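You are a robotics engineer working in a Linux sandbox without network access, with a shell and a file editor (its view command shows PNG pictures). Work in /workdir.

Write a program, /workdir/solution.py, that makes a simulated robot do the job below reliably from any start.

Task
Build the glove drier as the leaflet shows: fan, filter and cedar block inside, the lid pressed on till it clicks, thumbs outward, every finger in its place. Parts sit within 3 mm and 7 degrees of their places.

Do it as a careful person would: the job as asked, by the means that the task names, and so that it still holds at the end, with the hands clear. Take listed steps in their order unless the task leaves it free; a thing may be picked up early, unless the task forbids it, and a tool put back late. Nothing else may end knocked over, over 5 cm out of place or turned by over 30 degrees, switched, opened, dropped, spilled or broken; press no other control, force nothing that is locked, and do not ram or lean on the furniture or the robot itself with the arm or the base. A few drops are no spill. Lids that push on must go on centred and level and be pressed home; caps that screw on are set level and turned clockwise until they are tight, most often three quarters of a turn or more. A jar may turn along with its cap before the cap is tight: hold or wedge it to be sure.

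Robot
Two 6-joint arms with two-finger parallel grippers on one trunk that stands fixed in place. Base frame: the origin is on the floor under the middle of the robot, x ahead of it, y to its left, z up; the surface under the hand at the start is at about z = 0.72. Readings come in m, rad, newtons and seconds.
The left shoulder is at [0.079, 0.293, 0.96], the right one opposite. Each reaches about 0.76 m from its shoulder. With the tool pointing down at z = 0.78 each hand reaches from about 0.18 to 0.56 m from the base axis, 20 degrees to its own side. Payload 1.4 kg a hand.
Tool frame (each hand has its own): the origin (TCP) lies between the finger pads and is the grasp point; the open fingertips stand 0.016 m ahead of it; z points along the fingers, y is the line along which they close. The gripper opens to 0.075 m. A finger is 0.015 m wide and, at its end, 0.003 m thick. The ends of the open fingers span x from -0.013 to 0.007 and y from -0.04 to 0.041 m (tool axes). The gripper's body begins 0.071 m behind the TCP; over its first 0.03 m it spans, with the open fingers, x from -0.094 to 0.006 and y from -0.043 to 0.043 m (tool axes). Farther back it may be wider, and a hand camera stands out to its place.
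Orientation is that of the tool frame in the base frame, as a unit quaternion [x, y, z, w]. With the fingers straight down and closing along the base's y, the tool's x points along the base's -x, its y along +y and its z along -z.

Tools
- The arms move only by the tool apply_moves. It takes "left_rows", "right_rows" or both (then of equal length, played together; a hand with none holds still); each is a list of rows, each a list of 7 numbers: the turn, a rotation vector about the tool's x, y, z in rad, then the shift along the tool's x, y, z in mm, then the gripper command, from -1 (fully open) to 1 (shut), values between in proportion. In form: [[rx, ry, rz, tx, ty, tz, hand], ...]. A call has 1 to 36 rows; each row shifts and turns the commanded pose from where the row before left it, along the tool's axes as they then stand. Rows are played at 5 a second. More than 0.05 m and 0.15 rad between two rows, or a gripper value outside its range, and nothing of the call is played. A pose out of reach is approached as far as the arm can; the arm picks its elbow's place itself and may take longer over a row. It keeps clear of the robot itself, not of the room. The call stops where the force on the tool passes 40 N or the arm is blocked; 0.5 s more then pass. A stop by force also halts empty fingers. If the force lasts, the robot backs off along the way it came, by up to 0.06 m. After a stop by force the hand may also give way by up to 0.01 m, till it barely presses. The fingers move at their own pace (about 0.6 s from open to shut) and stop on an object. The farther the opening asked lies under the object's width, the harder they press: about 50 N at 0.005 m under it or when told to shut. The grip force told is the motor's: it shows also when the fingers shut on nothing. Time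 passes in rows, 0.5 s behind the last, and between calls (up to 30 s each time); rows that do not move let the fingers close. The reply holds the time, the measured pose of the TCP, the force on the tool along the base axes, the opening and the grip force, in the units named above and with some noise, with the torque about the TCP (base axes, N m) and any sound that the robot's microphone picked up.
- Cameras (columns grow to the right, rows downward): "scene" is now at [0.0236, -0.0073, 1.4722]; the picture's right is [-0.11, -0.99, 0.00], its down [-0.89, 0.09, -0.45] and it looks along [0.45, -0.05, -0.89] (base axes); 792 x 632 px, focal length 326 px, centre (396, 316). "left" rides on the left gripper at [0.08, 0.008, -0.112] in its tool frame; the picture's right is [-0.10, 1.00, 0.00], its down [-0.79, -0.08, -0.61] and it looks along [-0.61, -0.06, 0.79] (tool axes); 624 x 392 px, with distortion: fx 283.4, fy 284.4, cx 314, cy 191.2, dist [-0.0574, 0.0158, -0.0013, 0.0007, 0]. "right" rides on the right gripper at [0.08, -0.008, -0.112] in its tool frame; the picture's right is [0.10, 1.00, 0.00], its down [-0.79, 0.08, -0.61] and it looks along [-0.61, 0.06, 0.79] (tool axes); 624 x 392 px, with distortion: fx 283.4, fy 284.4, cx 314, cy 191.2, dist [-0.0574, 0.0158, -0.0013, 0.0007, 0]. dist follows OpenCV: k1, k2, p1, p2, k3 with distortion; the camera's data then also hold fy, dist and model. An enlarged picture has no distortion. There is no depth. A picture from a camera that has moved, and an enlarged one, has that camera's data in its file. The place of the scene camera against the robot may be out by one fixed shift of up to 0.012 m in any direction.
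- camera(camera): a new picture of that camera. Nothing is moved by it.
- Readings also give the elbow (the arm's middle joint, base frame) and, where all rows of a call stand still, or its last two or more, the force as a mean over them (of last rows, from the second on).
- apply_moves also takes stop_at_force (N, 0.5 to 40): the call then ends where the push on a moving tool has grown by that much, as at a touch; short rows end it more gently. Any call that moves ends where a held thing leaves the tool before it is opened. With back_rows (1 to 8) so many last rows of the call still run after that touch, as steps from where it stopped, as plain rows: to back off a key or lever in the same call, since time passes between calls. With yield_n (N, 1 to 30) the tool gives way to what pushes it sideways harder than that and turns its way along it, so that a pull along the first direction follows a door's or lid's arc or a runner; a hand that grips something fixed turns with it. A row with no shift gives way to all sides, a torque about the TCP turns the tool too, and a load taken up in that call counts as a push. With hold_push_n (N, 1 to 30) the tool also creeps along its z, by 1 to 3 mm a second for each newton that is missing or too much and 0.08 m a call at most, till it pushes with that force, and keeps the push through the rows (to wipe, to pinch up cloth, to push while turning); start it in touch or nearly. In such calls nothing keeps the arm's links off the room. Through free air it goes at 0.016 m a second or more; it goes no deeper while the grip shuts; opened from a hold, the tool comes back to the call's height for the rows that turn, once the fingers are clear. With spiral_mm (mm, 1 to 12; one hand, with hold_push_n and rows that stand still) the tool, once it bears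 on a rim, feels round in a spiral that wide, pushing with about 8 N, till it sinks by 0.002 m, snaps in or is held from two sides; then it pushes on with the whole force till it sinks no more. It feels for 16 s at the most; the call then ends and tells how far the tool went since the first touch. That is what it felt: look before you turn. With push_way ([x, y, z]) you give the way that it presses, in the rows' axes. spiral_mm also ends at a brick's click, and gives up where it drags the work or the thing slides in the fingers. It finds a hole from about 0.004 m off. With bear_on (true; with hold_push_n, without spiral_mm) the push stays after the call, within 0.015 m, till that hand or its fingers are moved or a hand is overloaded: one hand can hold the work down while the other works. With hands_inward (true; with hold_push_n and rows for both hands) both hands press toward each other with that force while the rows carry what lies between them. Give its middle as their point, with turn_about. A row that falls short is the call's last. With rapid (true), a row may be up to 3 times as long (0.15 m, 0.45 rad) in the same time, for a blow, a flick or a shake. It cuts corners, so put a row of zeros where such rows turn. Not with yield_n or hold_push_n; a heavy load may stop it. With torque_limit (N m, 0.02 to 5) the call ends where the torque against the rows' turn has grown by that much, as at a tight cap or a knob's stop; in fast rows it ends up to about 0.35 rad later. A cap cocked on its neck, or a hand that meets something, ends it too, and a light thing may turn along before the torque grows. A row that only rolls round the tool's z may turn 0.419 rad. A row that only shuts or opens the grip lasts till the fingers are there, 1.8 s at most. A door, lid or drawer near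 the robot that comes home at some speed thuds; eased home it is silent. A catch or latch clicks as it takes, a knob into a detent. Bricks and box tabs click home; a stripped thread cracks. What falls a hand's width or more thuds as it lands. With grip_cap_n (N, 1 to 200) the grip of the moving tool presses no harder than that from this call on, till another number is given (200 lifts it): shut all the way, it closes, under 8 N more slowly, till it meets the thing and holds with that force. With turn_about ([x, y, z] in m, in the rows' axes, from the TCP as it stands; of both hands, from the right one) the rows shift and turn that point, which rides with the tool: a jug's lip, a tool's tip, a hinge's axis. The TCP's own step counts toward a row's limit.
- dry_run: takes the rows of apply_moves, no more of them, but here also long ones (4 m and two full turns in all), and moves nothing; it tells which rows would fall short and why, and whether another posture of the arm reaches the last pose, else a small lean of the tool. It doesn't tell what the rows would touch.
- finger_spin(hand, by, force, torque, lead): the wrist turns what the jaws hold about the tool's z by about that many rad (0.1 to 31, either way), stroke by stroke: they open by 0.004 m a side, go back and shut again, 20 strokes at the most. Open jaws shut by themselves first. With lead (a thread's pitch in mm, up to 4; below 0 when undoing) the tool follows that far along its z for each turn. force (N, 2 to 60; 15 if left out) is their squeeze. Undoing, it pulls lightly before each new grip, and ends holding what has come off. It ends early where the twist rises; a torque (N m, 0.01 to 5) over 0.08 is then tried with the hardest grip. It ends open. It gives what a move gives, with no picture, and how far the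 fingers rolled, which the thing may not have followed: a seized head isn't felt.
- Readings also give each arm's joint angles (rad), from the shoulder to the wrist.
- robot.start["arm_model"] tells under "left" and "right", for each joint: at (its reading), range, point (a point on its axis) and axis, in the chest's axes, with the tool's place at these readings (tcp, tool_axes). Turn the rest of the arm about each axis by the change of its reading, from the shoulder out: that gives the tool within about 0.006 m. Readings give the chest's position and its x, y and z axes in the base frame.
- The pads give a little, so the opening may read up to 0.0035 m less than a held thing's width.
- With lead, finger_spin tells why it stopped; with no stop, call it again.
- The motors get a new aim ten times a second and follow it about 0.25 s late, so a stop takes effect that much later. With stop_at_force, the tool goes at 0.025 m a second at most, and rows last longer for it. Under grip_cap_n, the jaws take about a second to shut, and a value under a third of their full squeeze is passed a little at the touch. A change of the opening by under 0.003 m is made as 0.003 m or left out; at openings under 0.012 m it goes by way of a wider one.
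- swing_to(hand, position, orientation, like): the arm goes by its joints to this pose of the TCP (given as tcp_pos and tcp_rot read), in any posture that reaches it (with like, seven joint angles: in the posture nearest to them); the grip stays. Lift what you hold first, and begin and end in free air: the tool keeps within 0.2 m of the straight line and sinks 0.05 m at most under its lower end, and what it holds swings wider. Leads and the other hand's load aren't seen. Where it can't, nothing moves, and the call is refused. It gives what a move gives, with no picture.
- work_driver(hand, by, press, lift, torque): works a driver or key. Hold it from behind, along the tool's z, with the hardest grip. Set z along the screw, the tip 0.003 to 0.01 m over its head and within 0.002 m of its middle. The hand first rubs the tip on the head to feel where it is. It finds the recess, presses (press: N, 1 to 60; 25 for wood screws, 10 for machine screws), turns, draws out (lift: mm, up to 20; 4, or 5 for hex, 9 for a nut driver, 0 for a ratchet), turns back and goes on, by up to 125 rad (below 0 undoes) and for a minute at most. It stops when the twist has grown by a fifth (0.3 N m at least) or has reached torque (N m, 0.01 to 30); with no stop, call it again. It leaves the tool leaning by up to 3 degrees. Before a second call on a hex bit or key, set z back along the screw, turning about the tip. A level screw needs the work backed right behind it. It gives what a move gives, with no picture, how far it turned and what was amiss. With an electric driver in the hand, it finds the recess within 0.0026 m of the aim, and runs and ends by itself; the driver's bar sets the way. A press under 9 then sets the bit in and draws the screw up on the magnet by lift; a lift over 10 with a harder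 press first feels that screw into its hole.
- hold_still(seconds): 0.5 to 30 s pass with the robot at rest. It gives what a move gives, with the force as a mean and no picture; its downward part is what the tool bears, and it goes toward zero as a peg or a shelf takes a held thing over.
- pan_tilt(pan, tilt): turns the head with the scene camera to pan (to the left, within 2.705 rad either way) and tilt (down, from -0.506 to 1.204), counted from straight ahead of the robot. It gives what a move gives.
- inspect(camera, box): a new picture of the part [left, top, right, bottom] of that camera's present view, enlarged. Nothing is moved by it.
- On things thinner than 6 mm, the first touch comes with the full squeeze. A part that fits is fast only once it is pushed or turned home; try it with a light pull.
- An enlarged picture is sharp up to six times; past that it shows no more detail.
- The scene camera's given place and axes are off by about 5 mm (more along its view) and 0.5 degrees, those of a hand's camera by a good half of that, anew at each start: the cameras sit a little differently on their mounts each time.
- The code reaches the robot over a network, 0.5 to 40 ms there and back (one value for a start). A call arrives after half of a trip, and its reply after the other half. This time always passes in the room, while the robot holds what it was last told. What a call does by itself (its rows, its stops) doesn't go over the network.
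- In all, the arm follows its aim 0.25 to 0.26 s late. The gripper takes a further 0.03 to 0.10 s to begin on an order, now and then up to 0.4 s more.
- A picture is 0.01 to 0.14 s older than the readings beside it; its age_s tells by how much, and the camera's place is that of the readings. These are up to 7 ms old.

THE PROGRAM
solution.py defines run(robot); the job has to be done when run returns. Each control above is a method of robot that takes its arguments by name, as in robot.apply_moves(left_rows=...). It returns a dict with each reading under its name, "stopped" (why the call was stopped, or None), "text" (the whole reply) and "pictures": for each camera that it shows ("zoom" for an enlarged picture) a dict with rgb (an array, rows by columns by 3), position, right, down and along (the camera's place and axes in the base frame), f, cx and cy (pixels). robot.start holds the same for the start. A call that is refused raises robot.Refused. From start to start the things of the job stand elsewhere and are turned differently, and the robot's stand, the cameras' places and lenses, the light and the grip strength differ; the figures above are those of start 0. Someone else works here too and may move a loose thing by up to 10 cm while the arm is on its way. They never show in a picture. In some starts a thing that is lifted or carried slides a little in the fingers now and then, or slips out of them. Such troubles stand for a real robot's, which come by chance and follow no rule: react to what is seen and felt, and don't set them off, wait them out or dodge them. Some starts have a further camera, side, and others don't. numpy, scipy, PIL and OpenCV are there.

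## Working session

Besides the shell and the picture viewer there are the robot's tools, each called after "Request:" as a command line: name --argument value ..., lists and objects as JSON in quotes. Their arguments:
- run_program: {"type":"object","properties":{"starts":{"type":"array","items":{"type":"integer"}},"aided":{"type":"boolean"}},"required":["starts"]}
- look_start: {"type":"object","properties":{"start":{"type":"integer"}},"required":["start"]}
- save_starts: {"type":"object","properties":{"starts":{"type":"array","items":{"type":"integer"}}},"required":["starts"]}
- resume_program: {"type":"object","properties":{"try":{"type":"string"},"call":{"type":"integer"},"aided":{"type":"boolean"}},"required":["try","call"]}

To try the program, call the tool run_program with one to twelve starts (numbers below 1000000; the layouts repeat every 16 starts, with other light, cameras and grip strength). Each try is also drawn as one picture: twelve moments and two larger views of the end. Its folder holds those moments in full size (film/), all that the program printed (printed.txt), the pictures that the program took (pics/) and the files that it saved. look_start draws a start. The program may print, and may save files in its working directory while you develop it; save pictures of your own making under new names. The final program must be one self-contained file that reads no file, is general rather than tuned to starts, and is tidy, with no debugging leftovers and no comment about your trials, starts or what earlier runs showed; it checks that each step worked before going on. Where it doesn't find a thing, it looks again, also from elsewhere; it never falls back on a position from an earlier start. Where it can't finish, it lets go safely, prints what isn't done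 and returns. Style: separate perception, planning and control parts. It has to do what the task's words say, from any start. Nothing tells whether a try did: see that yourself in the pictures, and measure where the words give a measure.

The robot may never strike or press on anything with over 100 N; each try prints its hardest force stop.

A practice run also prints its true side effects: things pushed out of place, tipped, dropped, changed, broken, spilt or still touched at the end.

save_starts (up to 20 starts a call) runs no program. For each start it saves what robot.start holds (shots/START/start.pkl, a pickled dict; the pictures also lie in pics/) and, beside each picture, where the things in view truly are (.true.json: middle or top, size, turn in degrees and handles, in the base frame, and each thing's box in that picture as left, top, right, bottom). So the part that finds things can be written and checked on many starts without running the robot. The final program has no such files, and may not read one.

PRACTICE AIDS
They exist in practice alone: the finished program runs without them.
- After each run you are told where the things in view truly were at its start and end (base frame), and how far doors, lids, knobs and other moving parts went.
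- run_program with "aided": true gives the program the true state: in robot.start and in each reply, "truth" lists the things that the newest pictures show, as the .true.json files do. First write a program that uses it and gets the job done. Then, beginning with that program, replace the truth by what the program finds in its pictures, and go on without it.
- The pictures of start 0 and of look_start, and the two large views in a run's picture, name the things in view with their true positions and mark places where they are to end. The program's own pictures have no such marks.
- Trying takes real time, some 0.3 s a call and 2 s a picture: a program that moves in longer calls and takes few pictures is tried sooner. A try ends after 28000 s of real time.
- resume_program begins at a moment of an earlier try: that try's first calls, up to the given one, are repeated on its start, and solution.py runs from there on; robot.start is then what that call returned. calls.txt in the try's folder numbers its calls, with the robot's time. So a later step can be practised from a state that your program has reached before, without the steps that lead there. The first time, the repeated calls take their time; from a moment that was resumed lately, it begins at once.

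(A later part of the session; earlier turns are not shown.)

```bash
cd /workdir && cat src/f_planning.py src/g_control.py
```

```text
# ======================================================================================
# Planning: grasps, regrasps and paths
# ======================================================================================

def hand_points():
    """Points over the fingers and the gripper's body, which finger each rides on, and the berth each needs."""
    points, rides = [GRIPPER.skin(15 * MM)], [0]
    for side, finger in zip((1, -1), FINGERS):
        fine, coarse = finger.skin(3 * MM), finger.skin(8 * MM)
        points.append(np.r_[fine[fine[:, 2] > -15 * MM], coarse[coarse[:, 2] <= -15 * MM]])
        rides.append(side)
    rides, points = np.repeat(rides, [len(p) for p in points]), np.vstack(points)
    return points, rides, .5 * MM + .055 * (15 * MM - points[:, 2])


HAND_POINTS, HAND_RIDES, HAND_BERTH = hand_points()
LIMB_BALLS = [(1, np.linspace((0, 0, .16), (0, 0, UPPER_ARM), 3), .06),
              (2, np.linspace((0, 0, .03), (FOREARM[0], 0, FOREARM[1]), 7), .055),
              (3, np.linspace((0, 0, 0), (0, 0, -WRIST), 3), .05)]


class Obstacles:
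    """Bodies to keep clear of, as a flat list of solids."""

    def __init__(self, bodies):
        self.planes, corners = [], []
        for body in bodies:
            T = body.T
            for solid in body.shape.bulk:
                self.planes.append(solid.planes @ inv(T))
                corners.append(carry(T, solid.corners))
        self.low, self.high = np.array([c.min(0) for c in corners]), np.array([c.max(0) for c in corners])

    def gaps(self, points, berth, enough):
        """The room that points of shape (poses, n, 3) have beyond their berth, for each pose, up to `enough`."""
        berth = np.broadcast_to(berth, points.shape[:2]).ravel()
        flat, gaps = points.reshape(-1, 3), np.full(len(berth), enough)
        low, high = flat - (berth + enough)[:, None], flat + (berth + enough)[:, None]
        for k in np.flatnonzero(((self.low < high.max(0)) & (self.high > low.min(0))).all(1)):
            near = np.flatnonzero(low[:, 2] < self.high[k, 2])
            near = near[((low[near] < self.high[k]) & (high[near] > self.low[k])).all(1)]
            depth = (flat[near] @ self.planes[k][:, :3].T + self.planes[k][:, 3]).max(1)
            gaps[near] = np.minimum(gaps[near], depth - berth[near])
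        return gaps.reshape(points.shape[:2]).min(1)

    def arm_gaps(self, arm, q, opening, enough, load=None):
        """The room left round an arm, and the points of its `load` in the tool's axes, at postures (n, 6)."""
        def placed(T, points):
            return points @ T[:, :3, :3].transpose(0, 2, 1) + T[:, None, :3, 3]

        frames = arm.model.frames(q)
        sets = [(frames[link], balls, radius) for link, balls, radius in LIMB_BALLS]
        sets.append((frames[6], HAND_POINTS + np.outer(HAND_RIDES, Y) * opening / 2, HAND_BERTH))
        if load is not None:
            sets.append((frames[6], load, 0.))
        return np.min([self.gaps(placed(T, points), berth, enough) for T, points, berth in sets], 0)


def backed_off(tool, way, distance):
    """Tool poses moved back along the fingers (way 0) or straight up (way 1)."""
    T = tool.copy()
    T[..., :3, 3] += (Z if way else -tool[..., :3, 2]) * distance
    return T


class Visit:
    """How an arm holds a part at one place, and how it comes and goes there with open fingers."""

    STAND_OFF = 45 * MM

    def __init__(self, arm, symmetry, grasp, opening, way):
        self.arm, self.symmetry, self.grasp, self.opening, self.way = arm, symmetry, grasp, opening, way


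class Station:
    """A pose at which a part is taken up or set down, with a cost for each arm, symmetry and grasp.

    The costs start from the postures alone; `examine` adds what the obstacles have to say.
    """

    def __init__(self, kind, T, arms, obstacles, rise, push=0., toll=0.):
        self.kind, self.T, self.arms, self.obstacles, self.rise = kind, T, arms, obstacles, rise
        self.tools = (T @ kind.symmetries)[:, None] @ np.array([grasp.T for grasp in kind.grasps])
        self.itself = Obstacles([Frame(T, None, kind.shape)])
        self.visits = {}
        lean = np.arccos(np.clip(-self.tools[..., 2, 2], -1, 1))
        lever = norm((self.tools[..., :3, 3] - self.tools[..., :3, :3] @ (.044, 0, .22) - T[:3, 3])[..., :2])
        cost = (lean / (50 * DEG)) ** 2 + (lever / .1) ** 2 * push / 28 + toll
        cost = cost + np.array([grasp.cost for grasp in kind.grasps]) / 2
        self.costs = np.array([cost + self._posture_costs(arm) for arm in arms])
        self.best = self.costs.min(1)

    def _posture_costs(self, arm):
        room = np.minimum(*(joint_room(arm.model.readings(backed_off(self.tools, 1, h))) for h in (0, self.rise)))
        return np.where(room > .05, 2 * (np.maximum(.3 - room, 0) / .25) ** 2, np.inf)

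    def examine(self, a, g):
        """The visit for this arm and grasp; None if looking at it has changed its cost."""
        s = self.costs[a, :, g].argmin()
        if (a, s, g) in self.visits:
            return self.visits[a, s, g]
        arm, grasp, tool = self.arms[a], self.kind.grasps[g], self.tools[s, g]
        ample, least = 6 * MM, np.inf
        lifted = arm.model.readings(np.array([backed_off(tool, 1, self.rise * k) for k in (0, .5, 1)]))
        spare = self.obstacles.arm_gaps(arm, lifted, grasp.width, ample).min()
        for way, play in itertools.product((0, 1), (9 * MM, 5 * MM, 2.5 * MM)) if spare > 0 else ():
            handicap, opening = .15 * way + (9 * MM - play) * 60, min(grasp.width + 2 * play, OPEN)
            if handicap >= least:
                continue
            q = arm.model.readings(np.array([backed_off(tool, way, Visit.STAND_OFF * k) for k in (0, .2, .45, .7, 1)]))
            if joint_room(q).min() > .03 and self.itself.arm_gaps(arm, q, opening, ample).min() > -1 * MM:
                gap = min(spare, self.obstacles.arm_gaps(arm, q, opening, ample).min())
                if gap > 0 and handicap + 2 * (1 - gap / ample) ** 2 < least:
                    least = handicap + 2 * (1 - gap / ample) ** 2
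                    self.visits[a, s, g] = Visit(arm, self.kind.symmetries[s], grasp, opening, way)
        self.costs[a, s, g] += least
        self.best[a, g] = self.costs[a, :, g].min()
        return None


REGRASP_TOLL = 3.


def cheapest_route(start, goal, between, stopovers):
    """The cost and the first leg (visit at the start, next station, visit there) of the best way to the goal."""
    stations = [start, goal] + between
    while True:
        best = np.array([station.best.ravel() for station in stations])
        out, home = (best[0] + best[2:]).min(1), (best[2:] + best[1]).min(1)
        if stopovers == 0:
            route = [0, 1]
        elif stopovers == 1:
            route = [0, 2 + (out + home).argmin(), 1]
        else:
            first, last = np.argsort(out)[:40], np.argsort(home)[:40]
            total = out[first, None] + (best[2 + first, None] + best[2 + last]).min(2) + home[last]
            i, j = np.unravel_index(total.argmin(), total.shape)
            route = [0, 2 + first[i], 2 + last[j], 1]
        cost, visits = REGRASP_TOLL * stopovers, []
        for i, j in zip(route, route[1:]):
            k = (best[i] + best[j]).argmin()
            cost += best[i, k] + best[j, k]
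            if cost == np.inf:
                return cost, None
            visits += [stations[n].examine(*np.unravel_index(k, start.best.shape)) for n in (i, j)]
        if all(visits):
            return cost, (visits[0], stations[route[1]], visits[1])


def free_spots(world, part, count=5):
    """Places on the mat, well apart, with the most room round them."""
    spots = carry(world.mat.T, grid((.16, .02), (.38, .02), 0, 0, 0, 0)[:, :3] + (-.06, 0, 0))
    spots = spots[np.abs(carry(inv(world.mat.T), spots)[:, 0] + .06) < .17 - part.shape.reach]
    things = [body for body in world.bodies() if body not in (part, world.mat, world.table)]
    room = Obstacles(things).gaps(spots[:, None] + np.outer([8, 50, 150], Z) * MM, 0., .12)
    fittings = np.vstack([s.corners for s in world.mat.shape.solids[2:]])
    room = np.minimum(room, norm(spots[:, None] - carry(world.mat.T, fittings)).min(1) + 15 * MM)
    room -= np.abs(spots[:, 0] - .33) * .1
    chosen = []
    while len(chosen) < count and room.max() > min(part.shape.reach, 30 * MM):
        chosen.append(spots[room.argmax()])
        room[norm(spots - chosen[-1]) < .09] = 0
    return chosen


def stopover_stations(world, part, arms, obstacles):
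    """Poses on the mat at which a part may be set down to be taken up another way."""
    kind, stations = part.kind, []
    for spot, up in itertools.product(free_spots(world, part), kind.ups):
        upright = up[2] == 1
        for yaw in np.arange(0, 2 * np.pi / (len(kind.symmetries) if upright else 1), 30 * DEG):
            T = kind.resting(up, yaw, spot)
            above = moved(T, 3 * MM * Z)
            skin = carry(above, kind.shape.skin(5 * MM))
            if obstacles.gaps(skin[None], np.minimum(8 * MM, skin[:, 2] - spot[2] - MM), MM)[0] > 0:
                stations.append(Station(kind, T, arms, obstacles, 20 * MM, toll=0 if upright else 1))
    return stations


def plan_transfer(world, arms, part, seat):
    """The cost of getting a part into its seat, and the first leg of that: see `cheapest_route`."""
    kind = part.kind
    obstacles = Obstacles([body for body in world.bodies() if body is not part])
    start = Station(kind, part.T, arms, obstacles, 25 * MM)
    goal = Station(kind, seat.T, arms, obstacles, kind.sinks + 15 * MM, kind.push)
    cost, leg = cheapest_route(start, goal, [], 0)
    if cost > REGRASP_TOLL + 3 and start.best.min() < np.inf:
        between = stopover_stations(world, part, arms, obstacles)
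        for stopovers in (1, 2) if between else ():
            if cost > REGRASP_TOLL * stopovers + 3 * (stopovers + 1) ** 2 - 9:
                cost, leg = min((cost, leg), cheapest_route(start, goal, between, stopovers), key=lambda r: r[0])
    return cost, leg and (leg[0], None if leg[1] is goal else leg[1].T, leg[2])


def nudged(arm, q, by):
    """A posture near q that moves the tool by about that much, keeping its attitude as far as it can."""
    goal, weight = moved(tool_pose(q, arm.side), by), np.r_[1, 1, 1, .08, .08, .08]
    for _ in range(8):
        T = tool_pose(q, arm.side)
        miss = np.r_[goal[:3, 3] - T[:3, 3], rotvec(goal[:3, :3] @ T[:3, :3].T)] * weight
        J = jacobian(q, arm.side) * weight[:, None]
        q = q + np.linalg.solve(J.T @ J + .002 * np.eye(6), J.T @ miss)
        q = np.clip(q, JOINT_RANGE[:, 0] + [.1, .1, .6, .1, .3, .1], JOINT_RANGE[:, 1] - [.1, .1, .2, .1, .3, .1])
    return q


def timed(arm, corners, speed=1.):
    """One posture for each row along a chain of postures, with a soft start and stop."""
    dense = np.vstack([np.linspace(a, b, 12, endpoint=False) for a, b in zip(corners, corners[1:])] + [corners[-1]])
    tools = tool_pose(dense, arm.side)
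    swing = norm(np.diff(tools[:, :3, :3], axis=0).reshape(-1, 9)) / np.sqrt(2)
    effort = np.max([np.abs(np.diff(dense, axis=0)).max(1) / .11, norm(np.diff(tools[:, :3, 3], axis=0)) / .035,
                     swing / .11], 0)
    clock = np.r_[0, np.cumsum(effort / speed + 1e-9)]
    ticks = np.linspace(0, clock[-1], int(clock[-1]) + 2)
    rows = np.array([np.interp(ticks, clock, joint) for joint in dense.T]).T
    rows = np.vstack([rows[:1], rows, rows[-1:], rows[-1:]])
    return (rows[:-2] + rows[1:-1] + rows[2:]) / 3


def plan_path(arm, goal, obstacles, opening, load=None):
    """Postures, one for each row, that take the arm to the goal posture well clear of everything."""
    start, ample = arm.q, 22 * MM
    ends = arm.model.pose(np.array([start, goal]))[:, :3, 3]
    end_gaps = obstacles.arm_gaps(arm, np.array([start, goal]), opening, ample, load)

    def chains():
        yield [start, goal]
        for rise, inward in itertools.product((.0, .03, .06, .1, .15, .2), (0, .07)):
            top = max(ends[:, 2].min() + rise, min(ends[:, 2].max(), ends[:, 2].min() + .08) + rise / 2)
            yield [start] + [nudged(arm, q, (-inward * (p[0] > .3), 0, max(top - p[2], rise / 3)))
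                             for q, p in zip((start, goal), ends)] + [goal]
        random = np.random.default_rng(0)
        for _ in range(60):
            yield [start] + [nudged(arm, q, random.normal((0, 0, .08), .06))
                             for q in (start, (start + goal) / 2, goal)] + [goal]

    least, best = np.inf, None
    for tries, chain in enumerate(chains()):
        path = timed(arm, chain)
        dense = np.linspace(np.vstack([start, path[:-1]]), path, 2, endpoint=False, axis=1).reshape(-1, 6)
        away = norm(arm.model.pose(dense)[:, None, :3, 3] - ends)
        wanted = np.minimum((end_gaps - 2 * MM + .25 * away).min(1), ample)
        gaps = obstacles.arm_gaps(arm, dense, opening, ample, load)
        lack = (wanted - gaps).max() if (gaps > np.minimum(wanted, 2 * MM)).all() else np.inf
        if lack < least:
            least, best = lack, path
        if least < (1 if tries < 13 else 8) * MM:
            break
    if best is None:
        raise Trouble(f"no clear way for the {arm.name} arm")
    return best
# ======================================================================================
# Control: an arm with soft joints
# ======================================================================================

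class Arm:
    """One arm: its readings, its commanded posture and the frames that ride on its tool.

    Each joint is a spring toward the commanded angle and comes to rest short of it by its friction,
    so the command is kept ahead by that much, and by what it takes to exert a wanted force.
    """

    STIFFNESS = np.array([78, 78, 82, 11, 11, 11.])
    FRICTION = np.array([6, 17, 14, 13, 9, 10]) * 1e-3

    def __init__(self, robot, name):
        self.robot, self.name, self.side = robot, name, SIDES[name]
        self.q = self._posture(robot.start)
        self.aim, self.bias, self.friction = self.q, np.zeros(6), self.FRICTION.copy()
        self.model = Calibration(self.side, self.q)
        self.tool = Frame()
        self.eye = Frame(inv(tool_pose(self.q, self.side)) @ View.mount(robot.start["pictures"][name]), self.tool)
        self.fingers = [Frame(None, self.tool, shape, "finger") for shape in FINGERS]
        self.body = Frame(None, self.tool, GRIPPER, "gripper")
        self.opening, self.held = OPEN, None
        self._take(robot.start)

    @property
    def rest(self):
        """A posture beside the trunk that leaves the whole table in the scene camera's view."""
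        return np.array([.45 * self.side, -.15, 1.8, 1.48, np.pi / 2, .1 * self.side])

    def hand(self):
        return self.fingers + [self.body]

    def load(self):
        """Points over what the hand holds, in the tool's axes."""
        return self.held and carry(self.held.local, self.held.shape.skin(7 * MM))

    def _as_told(self, q):
        """Joint angles in this program's sense from the robot's, or the other way round."""
        return q * [-1, 1, 1, 1, -1, -1] + [0, 0, 0, 0, np.pi, 0] if self.side > 0 else q

    def _posture(self, reply):
        """The joint angles, sharpened by the finer reading of the tool's pose."""
        q = self._as_told(np.delete(np.array(reply[self.name + "_joint angles"], float), 2))
        T, R = tool_pose(q, self.side), Rotation.from_quat(reply[self.name + "_tcp_rot"]).as_matrix()
        miss = np.r_[reply[self.name + "_tcp_pos"] - T[:3, 3], rotvec(R @ T[:3, :3].T)]
        weight = np.r_[[6.] * 3, [.6] * 3]
        J = jacobian(q, self.side) * weight[:, None]
        return q + np.linalg.solve(J.T @ J + np.eye(6), J.T @ (miss * weight))

    def _take(self, reply):
        self.reply, self.q, self.width = reply, self._posture(reply), reply[self.name + "_width"]
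        self.model.advance(self.q)
        self.tool.T = self.model.pose(self.q)
        for side, finger in zip((1, -1), self.fingers):
            finger.local = shift(0, side * self.width / 2, 0)

    def play(self, aims, **options):
        """Command the postures, one a row."""
        rows, grip = [], float(1 - 2 * self.opening / OPEN)
        poses = tool_pose(np.vstack([self.aim, aims]), self.side)
        for A, B in zip(poses, poses[1:]):
            step = twist(A, B)
            parts = int(max(norm(step[:3]) / .048, norm(step[3:]) / .145)) + 1
            between = [blend(A, B, k / parts) for k in range(parts + 1)]
            for step in map(twist, between, between[1:]):
                rows.append([*map(float, step[3:]), *map(float, step[:3] / MM), grip])
        for first in range(0, len(rows), 36):
            self._take(self.robot.apply_moves(**{self.name + "_rows": rows[first:first + 36]}, **options))
            if self.reply["stopped"]:
                self.aim = self.q
                raise Trouble(f"the {self.name} arm was stopped: {self.reply['stopped']}")
        self.aim = aims[-1]

    def take_up_command(self):
        """Command the present posture outright, so that the command is known again."""
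        T = tool_pose(self.q, self.side)
        self.aim = self.q
        self._take(self.robot.swing_to(hand=self.name, position=T[:3, 3].tolist(),
                                       orientation=Rotation.from_matrix(T[:3, :3]).as_quat().tolist(),
                                       like=np.insert(self._as_told(self.q), 2, 0).tolist()))

    def _reachable(self, aim):
        return np.clip(aim, JOINT_RANGE[:, 0] + [0, 0, .3, 0, .1, 0] + .005, JOINT_RANGE[:, 1] - .005)

    def follow(self, path, free=True):
        """Go along postures, one a row, leading each joint by its friction in the way that it turns."""
        steps = np.diff(np.vstack([self.q, path]), axis=0)
        lead, aims = self.aim - self.q - self.bias, []
        short = free and np.abs(steps.sum(0)).max() < .06
        low, high = (np.minimum(-self.friction, lead), np.maximum(self.friction, lead)) if short else (-self.friction, self.friction)
        for q, step, coming in zip(path, steps, np.vstack([steps[1:], np.zeros(6)])):
            lead = np.clip(lead + 14 * step, low, high)
            aims.append(self._reachable(q + self.bias + lead + coming * [0, 0, 0, .4, .4, .4]))
        before = self.q
        for q in path[:-2]:
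            self.model.advance(q)
        self.play(np.array(aims + aims[-1:]))
        way = np.sign(steps[-3:].sum(0))
        slid = ((self.q - before) * way > .006) & (lead * way > .95 * self.friction) & free
        surprise = np.where(slid, np.clip(self.aim - self.q - self.bias - way * self.friction, -.012, .012), 0)
        self.bias = self.bias + .4 * surprise
        self.friction = np.clip(self.friction + .08 * surprise * way, .5 * self.FRICTION, 3 * self.FRICTION)

    def posture_for(self, tool):
        q = self.model.readings(tool)
        if np.any(joint_room(q) < -.02):
            raise Trouble(f"the {self.name} arm can't reach")
        return q

    def travel(self, q, obstacles):
        """Go to a posture by a way that is clear."""
        self.follow(plan_path(self, q, obstacles, max(self.opening, self.width), self.load()))

    def glide(self, tool, pace=8 * MM, free=True):
        """Move the tool in a straight line, by `pace` a row."""
        step = twist(self.tool.T, tool)
        count = int(max(norm(step[:3]), norm(step[3:]) * .15) / pace) + 2
        shares = np.sin(np.linspace(0, np.pi / 2, count + 1)[1:]) * .5 + np.linspace(0, 1, count + 1)[1:] * .5
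        self.follow(self.posture_for(np.array([twisted(self.tool.T, step * share) for share in shares])), free)

    def miss(self, tool, point):
        """How far a point riding on the tool is from where that pose would put it, and the turn that is lacking."""
        return carry(tool, point) - carry(self.tool.T, point), rotvec(tool[:3, :3] @ self.tool.T[:3, :3].T)

    def settle(self, tool, within, point=np.zeros(3), angle=.8 * DEG, height=2 * MM, tries=5):
        """Bring a point riding on the tool to where that pose would put it, mostly by the wrist's finer joints."""
        for attempt in range(tries + 1):
            off, askew = self.miss(tool, point)
            if norm(off[:2]) < within and abs(off[2]) < height and norm(askew) < angle:
                return True
            if attempt < tries:
                J = jacobian(self.q, self.side)
                J[:3] += np.cross(J[3:].T, self.tool.T[:3, :3] @ point).T
                weight = np.r_[2 / within, 2 / within, 2 / height, [2 / angle] * 3]
                J *= weight[:, None]
                reluctance = np.diag(np.array([.003, .003, .003, .02, .02, .02]) ** -2.) / (1 + (norm(off) / within) ** 2 / 4)
                self.follow([self.q + np.linalg.solve(J.T @ J + reluctance, J.T @ (np.r_[off, askew] * weight))])
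        return False

    def bear(self, tool, force, at, moment=np.zeros(3), rows=2):
        """Aim for a pose in contact, and exert a force there at a point of the room."""
        q = self.posture_for(tool)
        wrench = np.r_[force, moment + np.cross(at - tool[:3, 3], force)]
        way = np.clip((q - self.q) / .002, -1, 1)
        aim = q + self.bias + way * self.friction + jacobian(q, self.side).T @ wrench / self.STIFFNESS
        self.play(np.linspace(self.aim, self._reachable(aim), rows + 1)[1:])

    def set_grip(self, opening, squeeze=200):
        """Open or shut the fingers and wait for them."""
        self.opening = opening
        self.play(np.array([self.aim] * 2), grip_cap_n=squeeze)
        for _ in range(4):
            before = self.width
            if abs(self.width - opening) < 1.5 * MM:
                break
            self.play(np.array([self.aim]))
            if abs(self.width - before) < .3 * MM:
                break

    def picture(self, points=None):
        """The hand camera's whole view, or an enlarged part of it that holds the points."""
        whole = self.robot.start["pictures"][self.name]
        view = View.of(whole, self.eye)
        box = [0, 0, *view.size] if points is None else view.box_round(points, 14, 5)
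        return View.of(self.robot.inspect(camera=self.name, box=[int(v) for v in box])["pictures"]["zoom"], self.eye)
```

```bash
cd /workdir && cat src/h_job.py solution.py dev/shim.py dev/dv.py dev/jl.py dev/base.py
```

```text
# ======================================================================================
# The job
# ======================================================================================

class Builder:
    def __init__(self, robot):
        self.robot, self.world = robot, World()
        self.arms = [Arm(robot, name) for name in SIDES]
        self.base_seat, self.steps = leaflet_steps()

    @property
    def base(self):
        return self.base_seat.part

    def obstacles(self, arm):
        others = [body for other in self.arms if other is not arm for body in other.hand()]
        return Obstacles([body for body in self.world.bodies() if body is not arm.held] + others)

    def park(self, arm):
        arm.opening = OPEN
        arm.travel(arm.rest, self.obstacles(arm))

    def calibrate(self, arm):
        """Learn where the camera sits on the gripper, and how the arm differs from its readings."""
        for k, (x, y, z, yaw, lean) in enumerate([(-.13, .08, .17, -.3, .1), (-.04, .1, .19, -.5, .6),
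                                                  (-.12, .28, .15, 1., .1), (-.11, .2, .15, -1.3, .15)]):
            R = rot(Y * -lean) @ rot(Z * yaw * arm.side) @ DOWNWARD
            q = arm.model.readings(pose(R, carry(self.world.mat.T, (x, y * arm.side, z))))
            if joint_room(q) < .03:
                continue
            arm.travel(q, self.obstacles(arm))
            if k == 0:
                views = [(arm.picture(), arm.width)]
                arm.set_grip(25 * MM)
                views.append((arm.picture(carry(arm.tool.T, box(.02, .03, (-.04, .02)))), arm.width))
                locate_eye(arm, views)
                arm.set_grip(OPEN)
            look(self.world, arm)
        self.park(arm)

    def pick(self, part, visit):
        arm, grasp = visit.arm, visit.grasp
        part.T = part.T @ visit.symmetry
        arm.opening = visit.opening
        arm.travel(arm.posture_for(backed_off(part.T @ grasp.T, visit.way, visit.STAND_OFF)), self.obstacles(arm))
        share, count = look(self.world, arm, corners_of(part), [self.world.loose_prior(part)])[part]
        if share < .45:
            raise Trouble(f"the {part.name} isn't where it was")
        tool = part.T @ grasp.T
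        arm.glide(backed_off(tool, visit.way, 30 * MM))
        arm.settle(backed_off(tool, visit.way, 28 * MM), 2 * MM, height=5 * MM, tries=2)
        arm.glide(backed_off(tool, visit.way, 2 * MM), 6 * MM)
        arm.settle(tool, 1.2 * MM, angle=1.2 * DEG, height=1.5 * MM, tries=3)
        arm.set_grip(0, part.kind.squeeze)
        if not -4.5 * MM < arm.width - grasp.width < 2.5 * MM:
            raise Trouble(f"the fingers shut to {arm.width / MM:.0f} mm on the {part.name}")
        off = twist(tool, arm.tool.T) * [1, 0, 1, 0, 1, 0]
        part.parent, part.local, arm.held = arm.tool, inv(twisted(grasp.T, off)), part
        arm.glide(moved(arm.tool.T, 25 * MM * Z), 6 * MM)

    def in_hand_prior(self, arm, loose=1.):
        return Prior(arm.held, np.array([1.5, .7, 1.5]) * MM * loose, np.array([1, 2.5, 1]) * DEG * loose,
                     arm.tool.T[:3, :3], inv(arm.held.local)[:3, 3])

    def look_at_seat(self, arm, seat, loose=1.):
        part, holder = arm.held, seat.holder.part
        priors = [self.in_hand_prior(arm, loose), Prior(self.base, (MM, MM, .1 * MM), (.02 * DEG, .02 * DEG, .4 * DEG))]
        if holder is not self.base:
            priors.append(Prior(holder, .3 * MM, .3 * DEG))
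        focus = np.vstack([corners_of(part), carry(seat.T, box(.02, .02, (-.005, .02)))])
        return look(self.world, arm, focus, priors)

    def insert(self, seat, visit):
        arm, part, kind = visit.arm, visit.arm.held, seat.kind

        def tool_at(gap):
            return seat.T @ shift(0, 0, gap) @ visit.symmetry @ inv(part.local)

        def state():
            D = inv(seat.T) @ part.T @ inv(visit.symmetry)
            return D[:3, 3], rotvec(D[:3, :3])

        def log(tag, *more):
            p, w = state()
            note(f"  {tag:8s} t={arm.reply['clock']:.0f}", (p / MM).round(1), (w / DEG).round(1), arm.reply[arm.name + '_wrist_force'],
                 round(arm.width / MM, 1), *more, [l for l in arm.reply['text'].split('\n') if not l.startswith(('left', 'right', 'chest', 'head', 'clock'))] or '')

        def see(loose):
            found = self.look_at_seat(arm, seat, loose)
            log("look", np.round(found[part], 2), np.round(found[seat.holder.part], 2))

        arm.travel(arm.posture_for(tool_at(kind.sinks + 15 * MM)), self.obstacles(arm))
        log("arrive")
        see(1.)
        arm.glide(tool_at(kind.sinks + 6 * MM), 4 * MM)
        log("glide")
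        ok = arm.settle(tool_at(kind.sinks + 4 * MM), .6 * MM, part.local[:3, 3], .6 * DEG)
        log("settle", ok)
        see(.3)
        ok = arm.settle(tool_at(kind.sinks + 2.5 * MM), .5 * MM, part.local[:3, 3], .6 * DEG, 1.5 * MM)
        log("settle", ok)
        arm.glide(tool_at(kind.sinks - 4 * MM), 3 * MM, False)
        log("enter")
        see(.3)
        force, last = 0., state()[0][2]
        for _ in range(40):
            gap = state()[0][2]
            arm.bear(tool_at(gap - 2.5 * MM), -seat.T[:3, 2] * force, part.T[:3, 3])
            log("bear", round(force, 1))
            gained = gap - state()[0][2]
            if gained < .8 * MM:
                if force >= kind.push:
                    break
                force = min(force * 1.4 + 1.5, kind.push)
            elif gained > 3 * MM:
                force *= .6
        see(.5)
        arm.bear(arm.tool.T, np.zeros(3), part.T[:3, 3], rows=3)
        log("relax")
        see(.5)
        self.let_go(visit)
        part.T = part.T @ inv(visit.symmetry)
        part.hang_from(seat.holder.part)
        seat.part = part
        found = look(self.world, arm, corners_of(part), [Prior(part, 1 * MM, 1 * DEG), Prior(self.base, (MM, MM, .1 * MM), (.02 * DEG, .02 * DEG, .4 * DEG))])
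        note("  seated", (twist(seat.T, part.T) * 1000).round(1), found[part])

    def let_go(self, visit):
        arm, part = visit.arm, visit.arm.held
        part.hang_from(None)
        arm.held = None
        arm.set_grip(min(visit.opening, visit.grasp.width + 10 * MM))
        arm.glide(backed_off(arm.tool.T, visit.way, visit.STAND_OFF), 6 * MM)

    def set_down(self, T, visit):
        """Stand the held part on the mat."""
        arm, part = visit.arm, visit.arm.held

        def tool_at(height):
            return moved(T, height * Z) @ visit.symmetry @ inv(part.local)

        arm.travel(arm.posture_for(tool_at(20 * MM)), self.obstacles(arm))
        look(self.world, arm, corners_of(part), [self.in_hand_prior(arm)])
        arm.glide(tool_at(5 * MM), 4 * MM)
        arm.settle(tool_at(3 * MM), 3 * MM, part.local[:3, 3], .8 * DEG)
        arm.glide(tool_at(-1.5 * MM), 2 * MM, False)
        self.let_go(visit)

    def do(self, seat):
        used = [step.part for step in self.steps]
        parts = sorted((part for part in self.world.parts if part.kind is seat.kind and part not in used), key=lambda part: -part.middle[1])
        while seat.part is None:
            for part in parts:
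                cost, leg = plan_transfer(self.world, self.arms, part, seat)
                if leg:
                    break
            first, stop, second = leg
            note(seat.name, first.arm.name, "cost", round(cost, 2), "stop" if stop is not None else "", "grasp z", first.grasp.T[:3, 2].round(2), "y", first.grasp.T[:3, 1].round(2), first.opening, first.way, second.opening, second.way)
            self.pick(part, first)
            if stop is None:
                self.insert(seat, second)
            else:
                self.set_down(stop, second)
            self.park(first.arm)
import sys; sys.path.insert(0,'/workdir/dev')
from shim import *
def run(robot):
    rb=B.Rec(robot)
    try:
        b=Builder(rb); true_world(b,0)
        for arm in b.arms: b.park(arm)
        scene_fit(b,rb)
        for arm in b.arms: b.calibrate(arm); dv.note('eye',arm.eye.local[:3,3],'bias',arm.bias,'fr',arm.friction)
        for seat in b.steps[:13]: b.do(seat)
    finally: rb.save()
# dev harness: logging, overlay pictures, truth-based world
import sys; sys.path.insert(0,'/workdir/dev')
import dv,os,traceback
from dv import *
LOG=open('log.txt','a',buffering=1)
dv.note=lambda *a:print(*a,file=LOG)
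_look=dv.look; _pic=Arm.picture; PICS=[]; N=[0]
def pic(self,points=None):
    v=_pic(self,points); PICS.append(v); return v
Arm.picture=pic
def look2(world,arm,focus=None,priors=()):
    PICS.clear(); T0=arm.tool.T; t=time.time(); r=_look(world,arm,focus,priors); N[0]+=1
    os.makedirs('ov',exist_ok=True); tr=[world.mat]+world.parts
    show(sheet([draw(v,tr,world.bodies()+arm.hand(),most=160) for v in PICS],2),f'ov/{N[0]:03d}.jpg')
    a=np.array(list(r.values())); dv.note(f'    [look {N[0]} {arm.name}] tool',(twist(T0,arm.tool.T)*1000).round(1),'agree',round(a[:,0]@a[:,1]/a[:,1].sum(),2),*[f'{p.frame.name}{(p.offset()*1000).round(1)}' for p in priors[:1]],f'{time.time()-t:.1f}s')
    return r
dv.look=look2
TK={'glove drier base':BASE,'fan wheel':FAN,'air filter':FILTER,'cedar block':CEDAR,'wrist tube':WRIST_TUBE,'drier palm':PALM,'little finger tube':LITTLE,'medium finger tube':MEDIUM,'long finger tube':LONG,'thumb tube':THUMB}
def true_world(b,s):
    w=b.world; T=truth(s); w.mat.T=shift(*T[0]['centre'][:2],.729)
    for t in T:
        k=TK[t['name']]; R=rot(Z*(t['yaw']+(90 if k in(BASE,FILTER) else -90))*DEG); w.parts.append(Part(k,pose(R,np.array(t['centre'])-R@k.shape.centre)))
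    b.base_seat.part=w.parts[0]; w.parts.append(Part(LID,moved(w.mat.T,(-.156,0,.0072))))
    w.fixtures.append(Frame(None,w.mat,block((185,400),600,(-9,250),WHITE),'leaflet'))
def scene_fit(b,rb):
    rb.pan_tilt(pan=0.,tilt=1.05); w=b.world; tiles=[]
    v=B.View(rb.camera(camera='scene')['pictures']['scene'])
    uv=v.proj(np.array([[x,y,z] for x in (.16,.70) for y in (-.62,.58) for z in (.72,.80)])); lo=np.maximum(uv.min(0).astype(int),0); hi=np.minimum(uv.max(0),(792,632))
    for y in range(lo[1],int(hi[1])-10,105):
        for x in range(lo[0],int(hi[0])-10,132): x=int(min(x,660)); tiles.append(B.View(rb.inspect(camera='scene',box=[x,y,x+132,y+105])['pictures']['zoom']))
    v=conv(B.stitch(tiles)); sm=v.shrunk(4); p=Prior(v.frame,.012,.01); W=[w.mat,w.table]+w.parts; st=[w.mat,b.base]
    search([(sm,st,W)],p,grid((.03,.003),(.03,.003),0,0,0,(.015,.005))); fit([(sm,st,W)],[p]); fit([(v,st,W)],[p],(4,2,1.3))
    for q in w.parts[1:]:
        p=Prior(q,(.008,.008,.0001),(.001,.001,.05))
        if q.kind is LID: search([(sm,[q],W)],p,grid((.05,.003),(.05,.003),0,0,0,(.12,.03)))
        fit([(v,[q],W)],[p])
    return v
# dev helper: exec the src modules into one namespace, plus drawing helpers
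import glob,pickle,json,time,sys
sys.path.insert(0,'/workdir/dev')
import base as B
for _f in sorted(glob.glob('/workdir/src/*.py')): exec(compile(open(_f).read(),_f,'exec'))
np.set_printoptions(precision=4,suppress=True,linewidth=170)
show=B.show
def conv(v): return View(v.img,v.f,v.c,Frame(v.T.copy()))
def draw(view,bodies,scene,s=1,gamma=.75,most=400,img=None):
    im=(255*(view.image/255.)**gamma).astype(np.uint8) if img is None else img
    if s!=1 and img is None: im=cv2.resize(im,None,fx=s,fy=s,interpolation=cv2.INTER_CUBIC if s>1 else cv2.INTER_AREA)
    o=Outline(view,bodies,scene,most)
    if len(o):
        _,off,cl=o.match(1.5)
        for p,a,c in zip(view.project(o.world()),off,cl):
            cv2.circle(im,tuple((((p+.5)*s-.5)*16).round().astype(int)),14,(0,255,0) if c>0 and abs(a)<1.5 else (255,0,0),-1,cv2.LINE_AA,4)
    return im
def sheet(ims,cols,w=None):
    H=max(i.shape[0] for i in ims); W=max(i.shape[1] for i in ims)
    ims=[np.pad(i,((0,H-i.shape[0]),(0,W-i.shape[1]),(0,0))) for i in ims]; ims+=[ims[0]*0]*(-len(ims)%cols)
    im=np.vstack([np.hstack(ims[k:k+cols]) for k in range(0,len(ims),cols)])
    return im if w is None else cv2.resize(im,None,fx=w/im.shape[1],fy=w/im.shape[1],interpolation=cv2.INTER_AREA)
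KIND={'glove drier base':'base','fan wheel':'fan','air filter':'filter','cedar block':'cedar','wrist tube':'wrist','drier palm':'palm','little finger tube':'little','medium finger tube':'medium','long finger tube':'long','thumb tube':'thumb'}
def truth(s): return json.load(open(f'/workdir/shots/{s}/pics/000_scene.true.json'))['things']
from dv import *
def joints(run,h):
    L=B.getlog(run); s=SIDES[h]
    class R: start=dict(L[0][2],pictures={h:L[0][2]['pictures'][h]})
    a=Arm(R,h); C=tool_pose(a.q,s); out=[]
    for i,(n,k,r) in enumerate(L):
        if n=='apply_moves' and h+'_rows' in k and 'clock' in r:
            for row in k[h+'_rows']: C=C@pose(rot(row[:3]),np.array(row[3:6])/1000)
            out.append((i,r['clock'],len(k[h+'_rows']),joint_angles(C,s),a._posture(r),r))
    return out
if __name__=='__main__':
    O=joints(int(sys.argv[1]),sys.argv[2]); t0,t1=float(sys.argv[3]),float(sys.argv[4])
    for (i,t,n,c,q,r),p in zip(O[1:],O):
        if t0<=t<=t1: print(f'{t:.1f} {n:2d} dc',*(f'{v:4d}' for v in ((c-p[3])*1000).round().astype(int)),'| dq',*(f'{v:4d}' for v in ((q-p[4])*1000).round().astype(int)),'| c-q',*(f'{v:4d}' for v in ((c-q)*1000).round().astype(int)))
import numpy as np, cv2, pickle, json, time
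from scipy.spatial.transform import Rotation
np.set_printoptions(precision=4,suppress=True,linewidth=170)
def unit(v):
    v=np.asarray(v,float); return v/np.linalg.norm(v,axis=-1,keepdims=True)
def rot(v): return cv2.Rodrigues(np.asarray(v,float))[0]
def rotvec(R): return Rotation.from_matrix(R).as_rotvec()
def pose(R=None,p=(0,0,0)):
    T=np.eye(4); T[:3,3]=p
    if R is not None: T[:3,:3]=R
    return T
def inv(T): return pose(T[:3,:3].T,-T[:3,:3].T@T[:3,3])
def ap(T,P): return np.asarray(P)@T[:3,:3].T+T[:3,3]
def rx(a): return rot([a,0,0])
def ry(a): return rot([0,a,0])
def rz(a): return rot([0,0,a])
DOWN=np.diag([-1.,1,-1])
SIDE={'left':1,'right':-1}
LIM=np.array([[-2.58,2.58],[-1.53,2.05],[.035,3.05],[-1.535,1.535],[.035,3.1],[-2.059,2.059]])
def q_of(r,h):
    q=np.delete(np.array(r[h+'_joint angles'],float),2)
    if h=='left': q[[0,4,5]]*=-1; q[4]+=np.pi
    return q
def q_to(q,h):
    q=np.array(q,float)
    if h=='left': q[[0,4,5]]*=-1; q[4]+=np.pi
    return np.insert(q,2,0).tolist()
def tcp_of(r,h): return pose(Rotation.from_quat(r[h+'_tcp_rot']).as_matrix(),r[h+'_tcp_pos'])
def frames(q,h):
    T=pose(rz(q[0]),(.06,.3*SIDE[h],.96)); F=[T]
    for R,p in ((ry(q[1]),(.02,0,0)),(ry(q[2]-np.pi/2),(0,0,.264)),(ry(q[3]-np.pi/2),(.245,0,.06)),(rx(np.pi/2-q[4]),(0,0,-.074)),(DOWN@rz(q[5]),(0,0,0)),(None,(.044,0,.1663))):
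        T=T@pose(R,p); F.append(T)
    return F
AX=np.array([[0,0,1.],[0,1,0],[0,1,0],[0,1,0],[-1,0,0],[0,0,1]])
def fk(q,h): return frames(q,h)[-1]
def jac(q,h):
    F=frames(q,h); J=np.zeros((6,6))
    for i in range(6):
        a=F[i][:3,:3]@AX[i]; J[:3,i]=np.cross(a,F[6][:3,3]-F[i][:3,3]); J[3:,i]=a
    return J
def ik(T,h):
    W=ap(T,(-.044,0,-.1663))-(.06,.3*SIDE[h],.96)
    q1=np.arctan2(W[1],W[0]); R=rz(-q1)@T[:3,:3]; z=R[:,2]
    q5=np.pi/2-np.arcsin(np.clip(z[1],-1,1)); pitch=np.arctan2(-z[0],-z[2])
    x=np.hypot(W[0],W[1])-.02+.074*np.sin(pitch); y=W[2]+.074*np.cos(pitch)
    a,b,d=.264,np.hypot(.245,.06),np.hypot(x,y)
    if d>=a+b or d<.03: return None
    q2=np.arctan2(x,y)-np.arccos((a*a+d*d-b*b)/(2*a*d))
    q3=np.pi-np.arccos((a*a+b*b-d*d)/(2*a*b))+np.arctan2(.06,.245)
    q4=pitch-q2-q3+np.pi
    M=(ry(pitch)@rx(np.pi/2-q5)@DOWN).T@R
    q=np.array([q1,q2,q3,q4,q5,np.arctan2(M[1,0],M[0,0])])
    return q if (q>LIM[:,0]).all() and (q<LIM[:,1]).all() else None
def tool(p,yaw=0,tilt=0,side=0): return pose(rz(yaw)@ry(-tilt)@rx(side)@DOWN,p)
class View:
    def __init__(s,d,img=None):
        R=np.array([d['right'],d['down'],d['along']],float).T; u,_,vt=np.linalg.svd(R)
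        s.T=pose(u@vt,d['position']); s.f=d['f']; s.c=np.array([d['cx']-.5,d['cy']-.5]); s.img=d['rgb'] if img is None else img
    def proj(s,P):
        Q=ap(inv(s.T),P); return s.f*Q[...,:2]/Q[...,2:]+s.c
    def ray(s,uv):
        uv=(np.asarray(uv,float)-s.c)/s.f
        return np.concatenate([uv,np.ones(uv.shape[:-1]+(1,))],-1)@s.T[:3,:3].T
    def at_z(s,uv,z):
        d=s.ray(uv); return s.T[:3,3]+d*((z-s.T[2,3])/d[...,2:])
def load(run,n,cam='zoom'):
    import glob
    d=glob.glob(f'/workdir/runs/{run:03d}_*')[0] if isinstance(run,int) else run
    return View(json.load(open(f'{d}/pics/{n:03d}_{cam}.json')),cv2.imread(f'{d}/pics/{n:03d}_{cam}.png')[...,::-1].copy())
class Rec:
    "robot wrapper that records all calls (no images)"
    def __init__(s,robot):
        s.r=robot; s.start=robot.start; s.Refused=robot.Refused; s.log=[('start',{},s.strip(robot.start))]; s.last=dict(robot.start)
    def strip(s,r): return {k:({c:{a:b for a,b in p.items() if a!='rgb'} for c,p in v.items()} if k=='pictures' else v) for k,v in r.items()}
    def __getattr__(s,name):
        def f(**k):
            try: r=getattr(s.r,name)(**k)
            except s.Refused as e:
                s.log.append((name,k,{'refused':str(e)})); raise
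            s.log.append((name,k,s.strip(r))); s.last.update(r); return r
        return f
    def save(s): pickle.dump(s.log,open('log.pkl','wb'))
def getlog(run):
    import glob
    return pickle.load(open(glob.glob(f'/workdir/runs/{run:03d}_*')[0]+'/log.pkl','rb'))
def rows_between(Ts,g):
    rows=[]
    for A,B in zip(Ts,Ts[1:]):
        D=inv(A)@B; rows.append([*map(float,rotvec(D[:3,:3])),*map(float,D[:3,3]*1000),g])
    return rows
def interp(A,B,n):
    w=rotvec(A[:3,:3].T@B[:3,:3])
    return [pose(A[:3,:3]@rot(w*t),A[:3,3]+(B[:3,3]-A[:3,3])*t) for t in np.linspace(0,1,n+1)]
def goto(rb,h,T,g=-1,step=.035,still=1,**k):
    A=tcp_of(rb.last,h); n=int(max(np.linalg.norm(T[:3,3]-A[:3,3])/step,np.linalg.norm(rotvec(A[:3,:3].T@T[:3,:3]))/.13))+1
    rows=rows_between(interp(A,T,n),g)+[[0,0,0,0,0,0,g]]*still
    for i in range(0,len(rows),36): r=rb.apply_moves(**{h+'_rows':rows[i:i+36]},**k)
    return r
def swing(rb,h,T):
    return rb.swing_to(hand=h,position=T[:3,3].tolist(),orientation=Rotation.from_matrix(T[:3,:3]).as_quat().tolist())
def stitch(vs):
    "tiles with one focal length and one camera pose -> one View"
    import copy
    c=np.max([v.c for v in vs],0); offs=[np.round(c-v.c).astype(int) for v in vs]
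    W,H=np.max([o+v.img.shape[1::-1] for o,v in zip(offs,vs)],0); img=np.zeros((H,W,3),np.uint8)
    for o,v in zip(offs,vs): img[o[1]:o[1]+v.img.shape[0],o[0]:o[0]+v.img.shape[1]]=v.img
    out=copy.copy(vs[0]); out.img=img; out.c=c; return out
def mosaic(d):
    import glob
    return stitch([load(d,int(f.split('/')[-1][:3])) for f in sorted(glob.glob(d+'/pics/*_zoom.png'))])
def show(img,name='/tmp/a.png',s=1):
    if s!=1: img=cv2.resize(img,None,fx=s,fy=s,interpolation=cv2.INTER_AREA if s<1 else cv2.INTER_CUBIC)
    cv2.imwrite(name,np.ascontiguousarray(img[...,::-1]))
def goj(rb,h,q,g=-1,still=1,**k):
    q0=q_of(rb.last,h); n=1
    while True:
        rows=rows_between([fk(q0+(q-q0)*t,h) for t in np.linspace(0,1,n+1)],g); a=np.array(rows)
        if np.linalg.norm(a[:,:3],axis=1).max()<.14 and np.linalg.norm(a[:,3:6],axis=1).max()<40: break
        n+=1
    rows+=[[0,0,0,0,0,0,g]]*still
    for i in range(0,len(rows),36): r=rb.apply_moves(**{h+'_rows':rows[i:i+36]},**k)
    return r
def scene_tiles(rb):
    v=View(rb.camera(camera='scene')['pictures']['scene'])
    uv=v.proj(np.array([[x,y,z] for x in (.16,.70) for y in (-.62,.58) for z in (.72,.80)]))
    lo=np.maximum(uv.min(0).astype(int),0); hi=np.minimum(uv.max(0),(792,632))
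    for y in range(lo[1],int(hi[1])-10,105):
        for x in range(lo[0],int(hi[0])-10,132):
            x=int(min(x,660)); rb.inspect(camera='scene',box=[x,y,x+132,y+105])
    return v
def park(h): return np.array([.45*SIDE[h],-.15,1.8,1.48,np.pi/2,.1*SIDE[h]])
class Run:
    "a recorded run: .log, .view(i) by log index, .reading(i) latest readings at i"
    def __init__(s,run):
        import glob
        s.d=glob.glob(f'/workdir/runs/{run:03d}_*')[0] if isinstance(run,int) else run
        s.log=pickle.load(open(s.d+'/log.pkl','rb'))
        fs=sorted((f for f in glob.glob(s.d+'/pics/*.png') if '/000_' not in f),key=lambda f:int(f.split('/')[-1].split('_')[0]))
        s.ids=[i for i,l in enumerate(s.log) if i and l[2].get('pictures')]; assert len(fs)==len(s.ids),(len(fs),len(s.ids)); s.f=dict(zip(s.ids,fs))
    def view(s,i): return View(list(s.log[i][2]['pictures'].values())[0],cv2.imread(s.f[i])[...,::-1].copy())
    def reading(s,i): return [l[2] for l in s.log[:i+1] if 'clock' in l[2]][-1]
```

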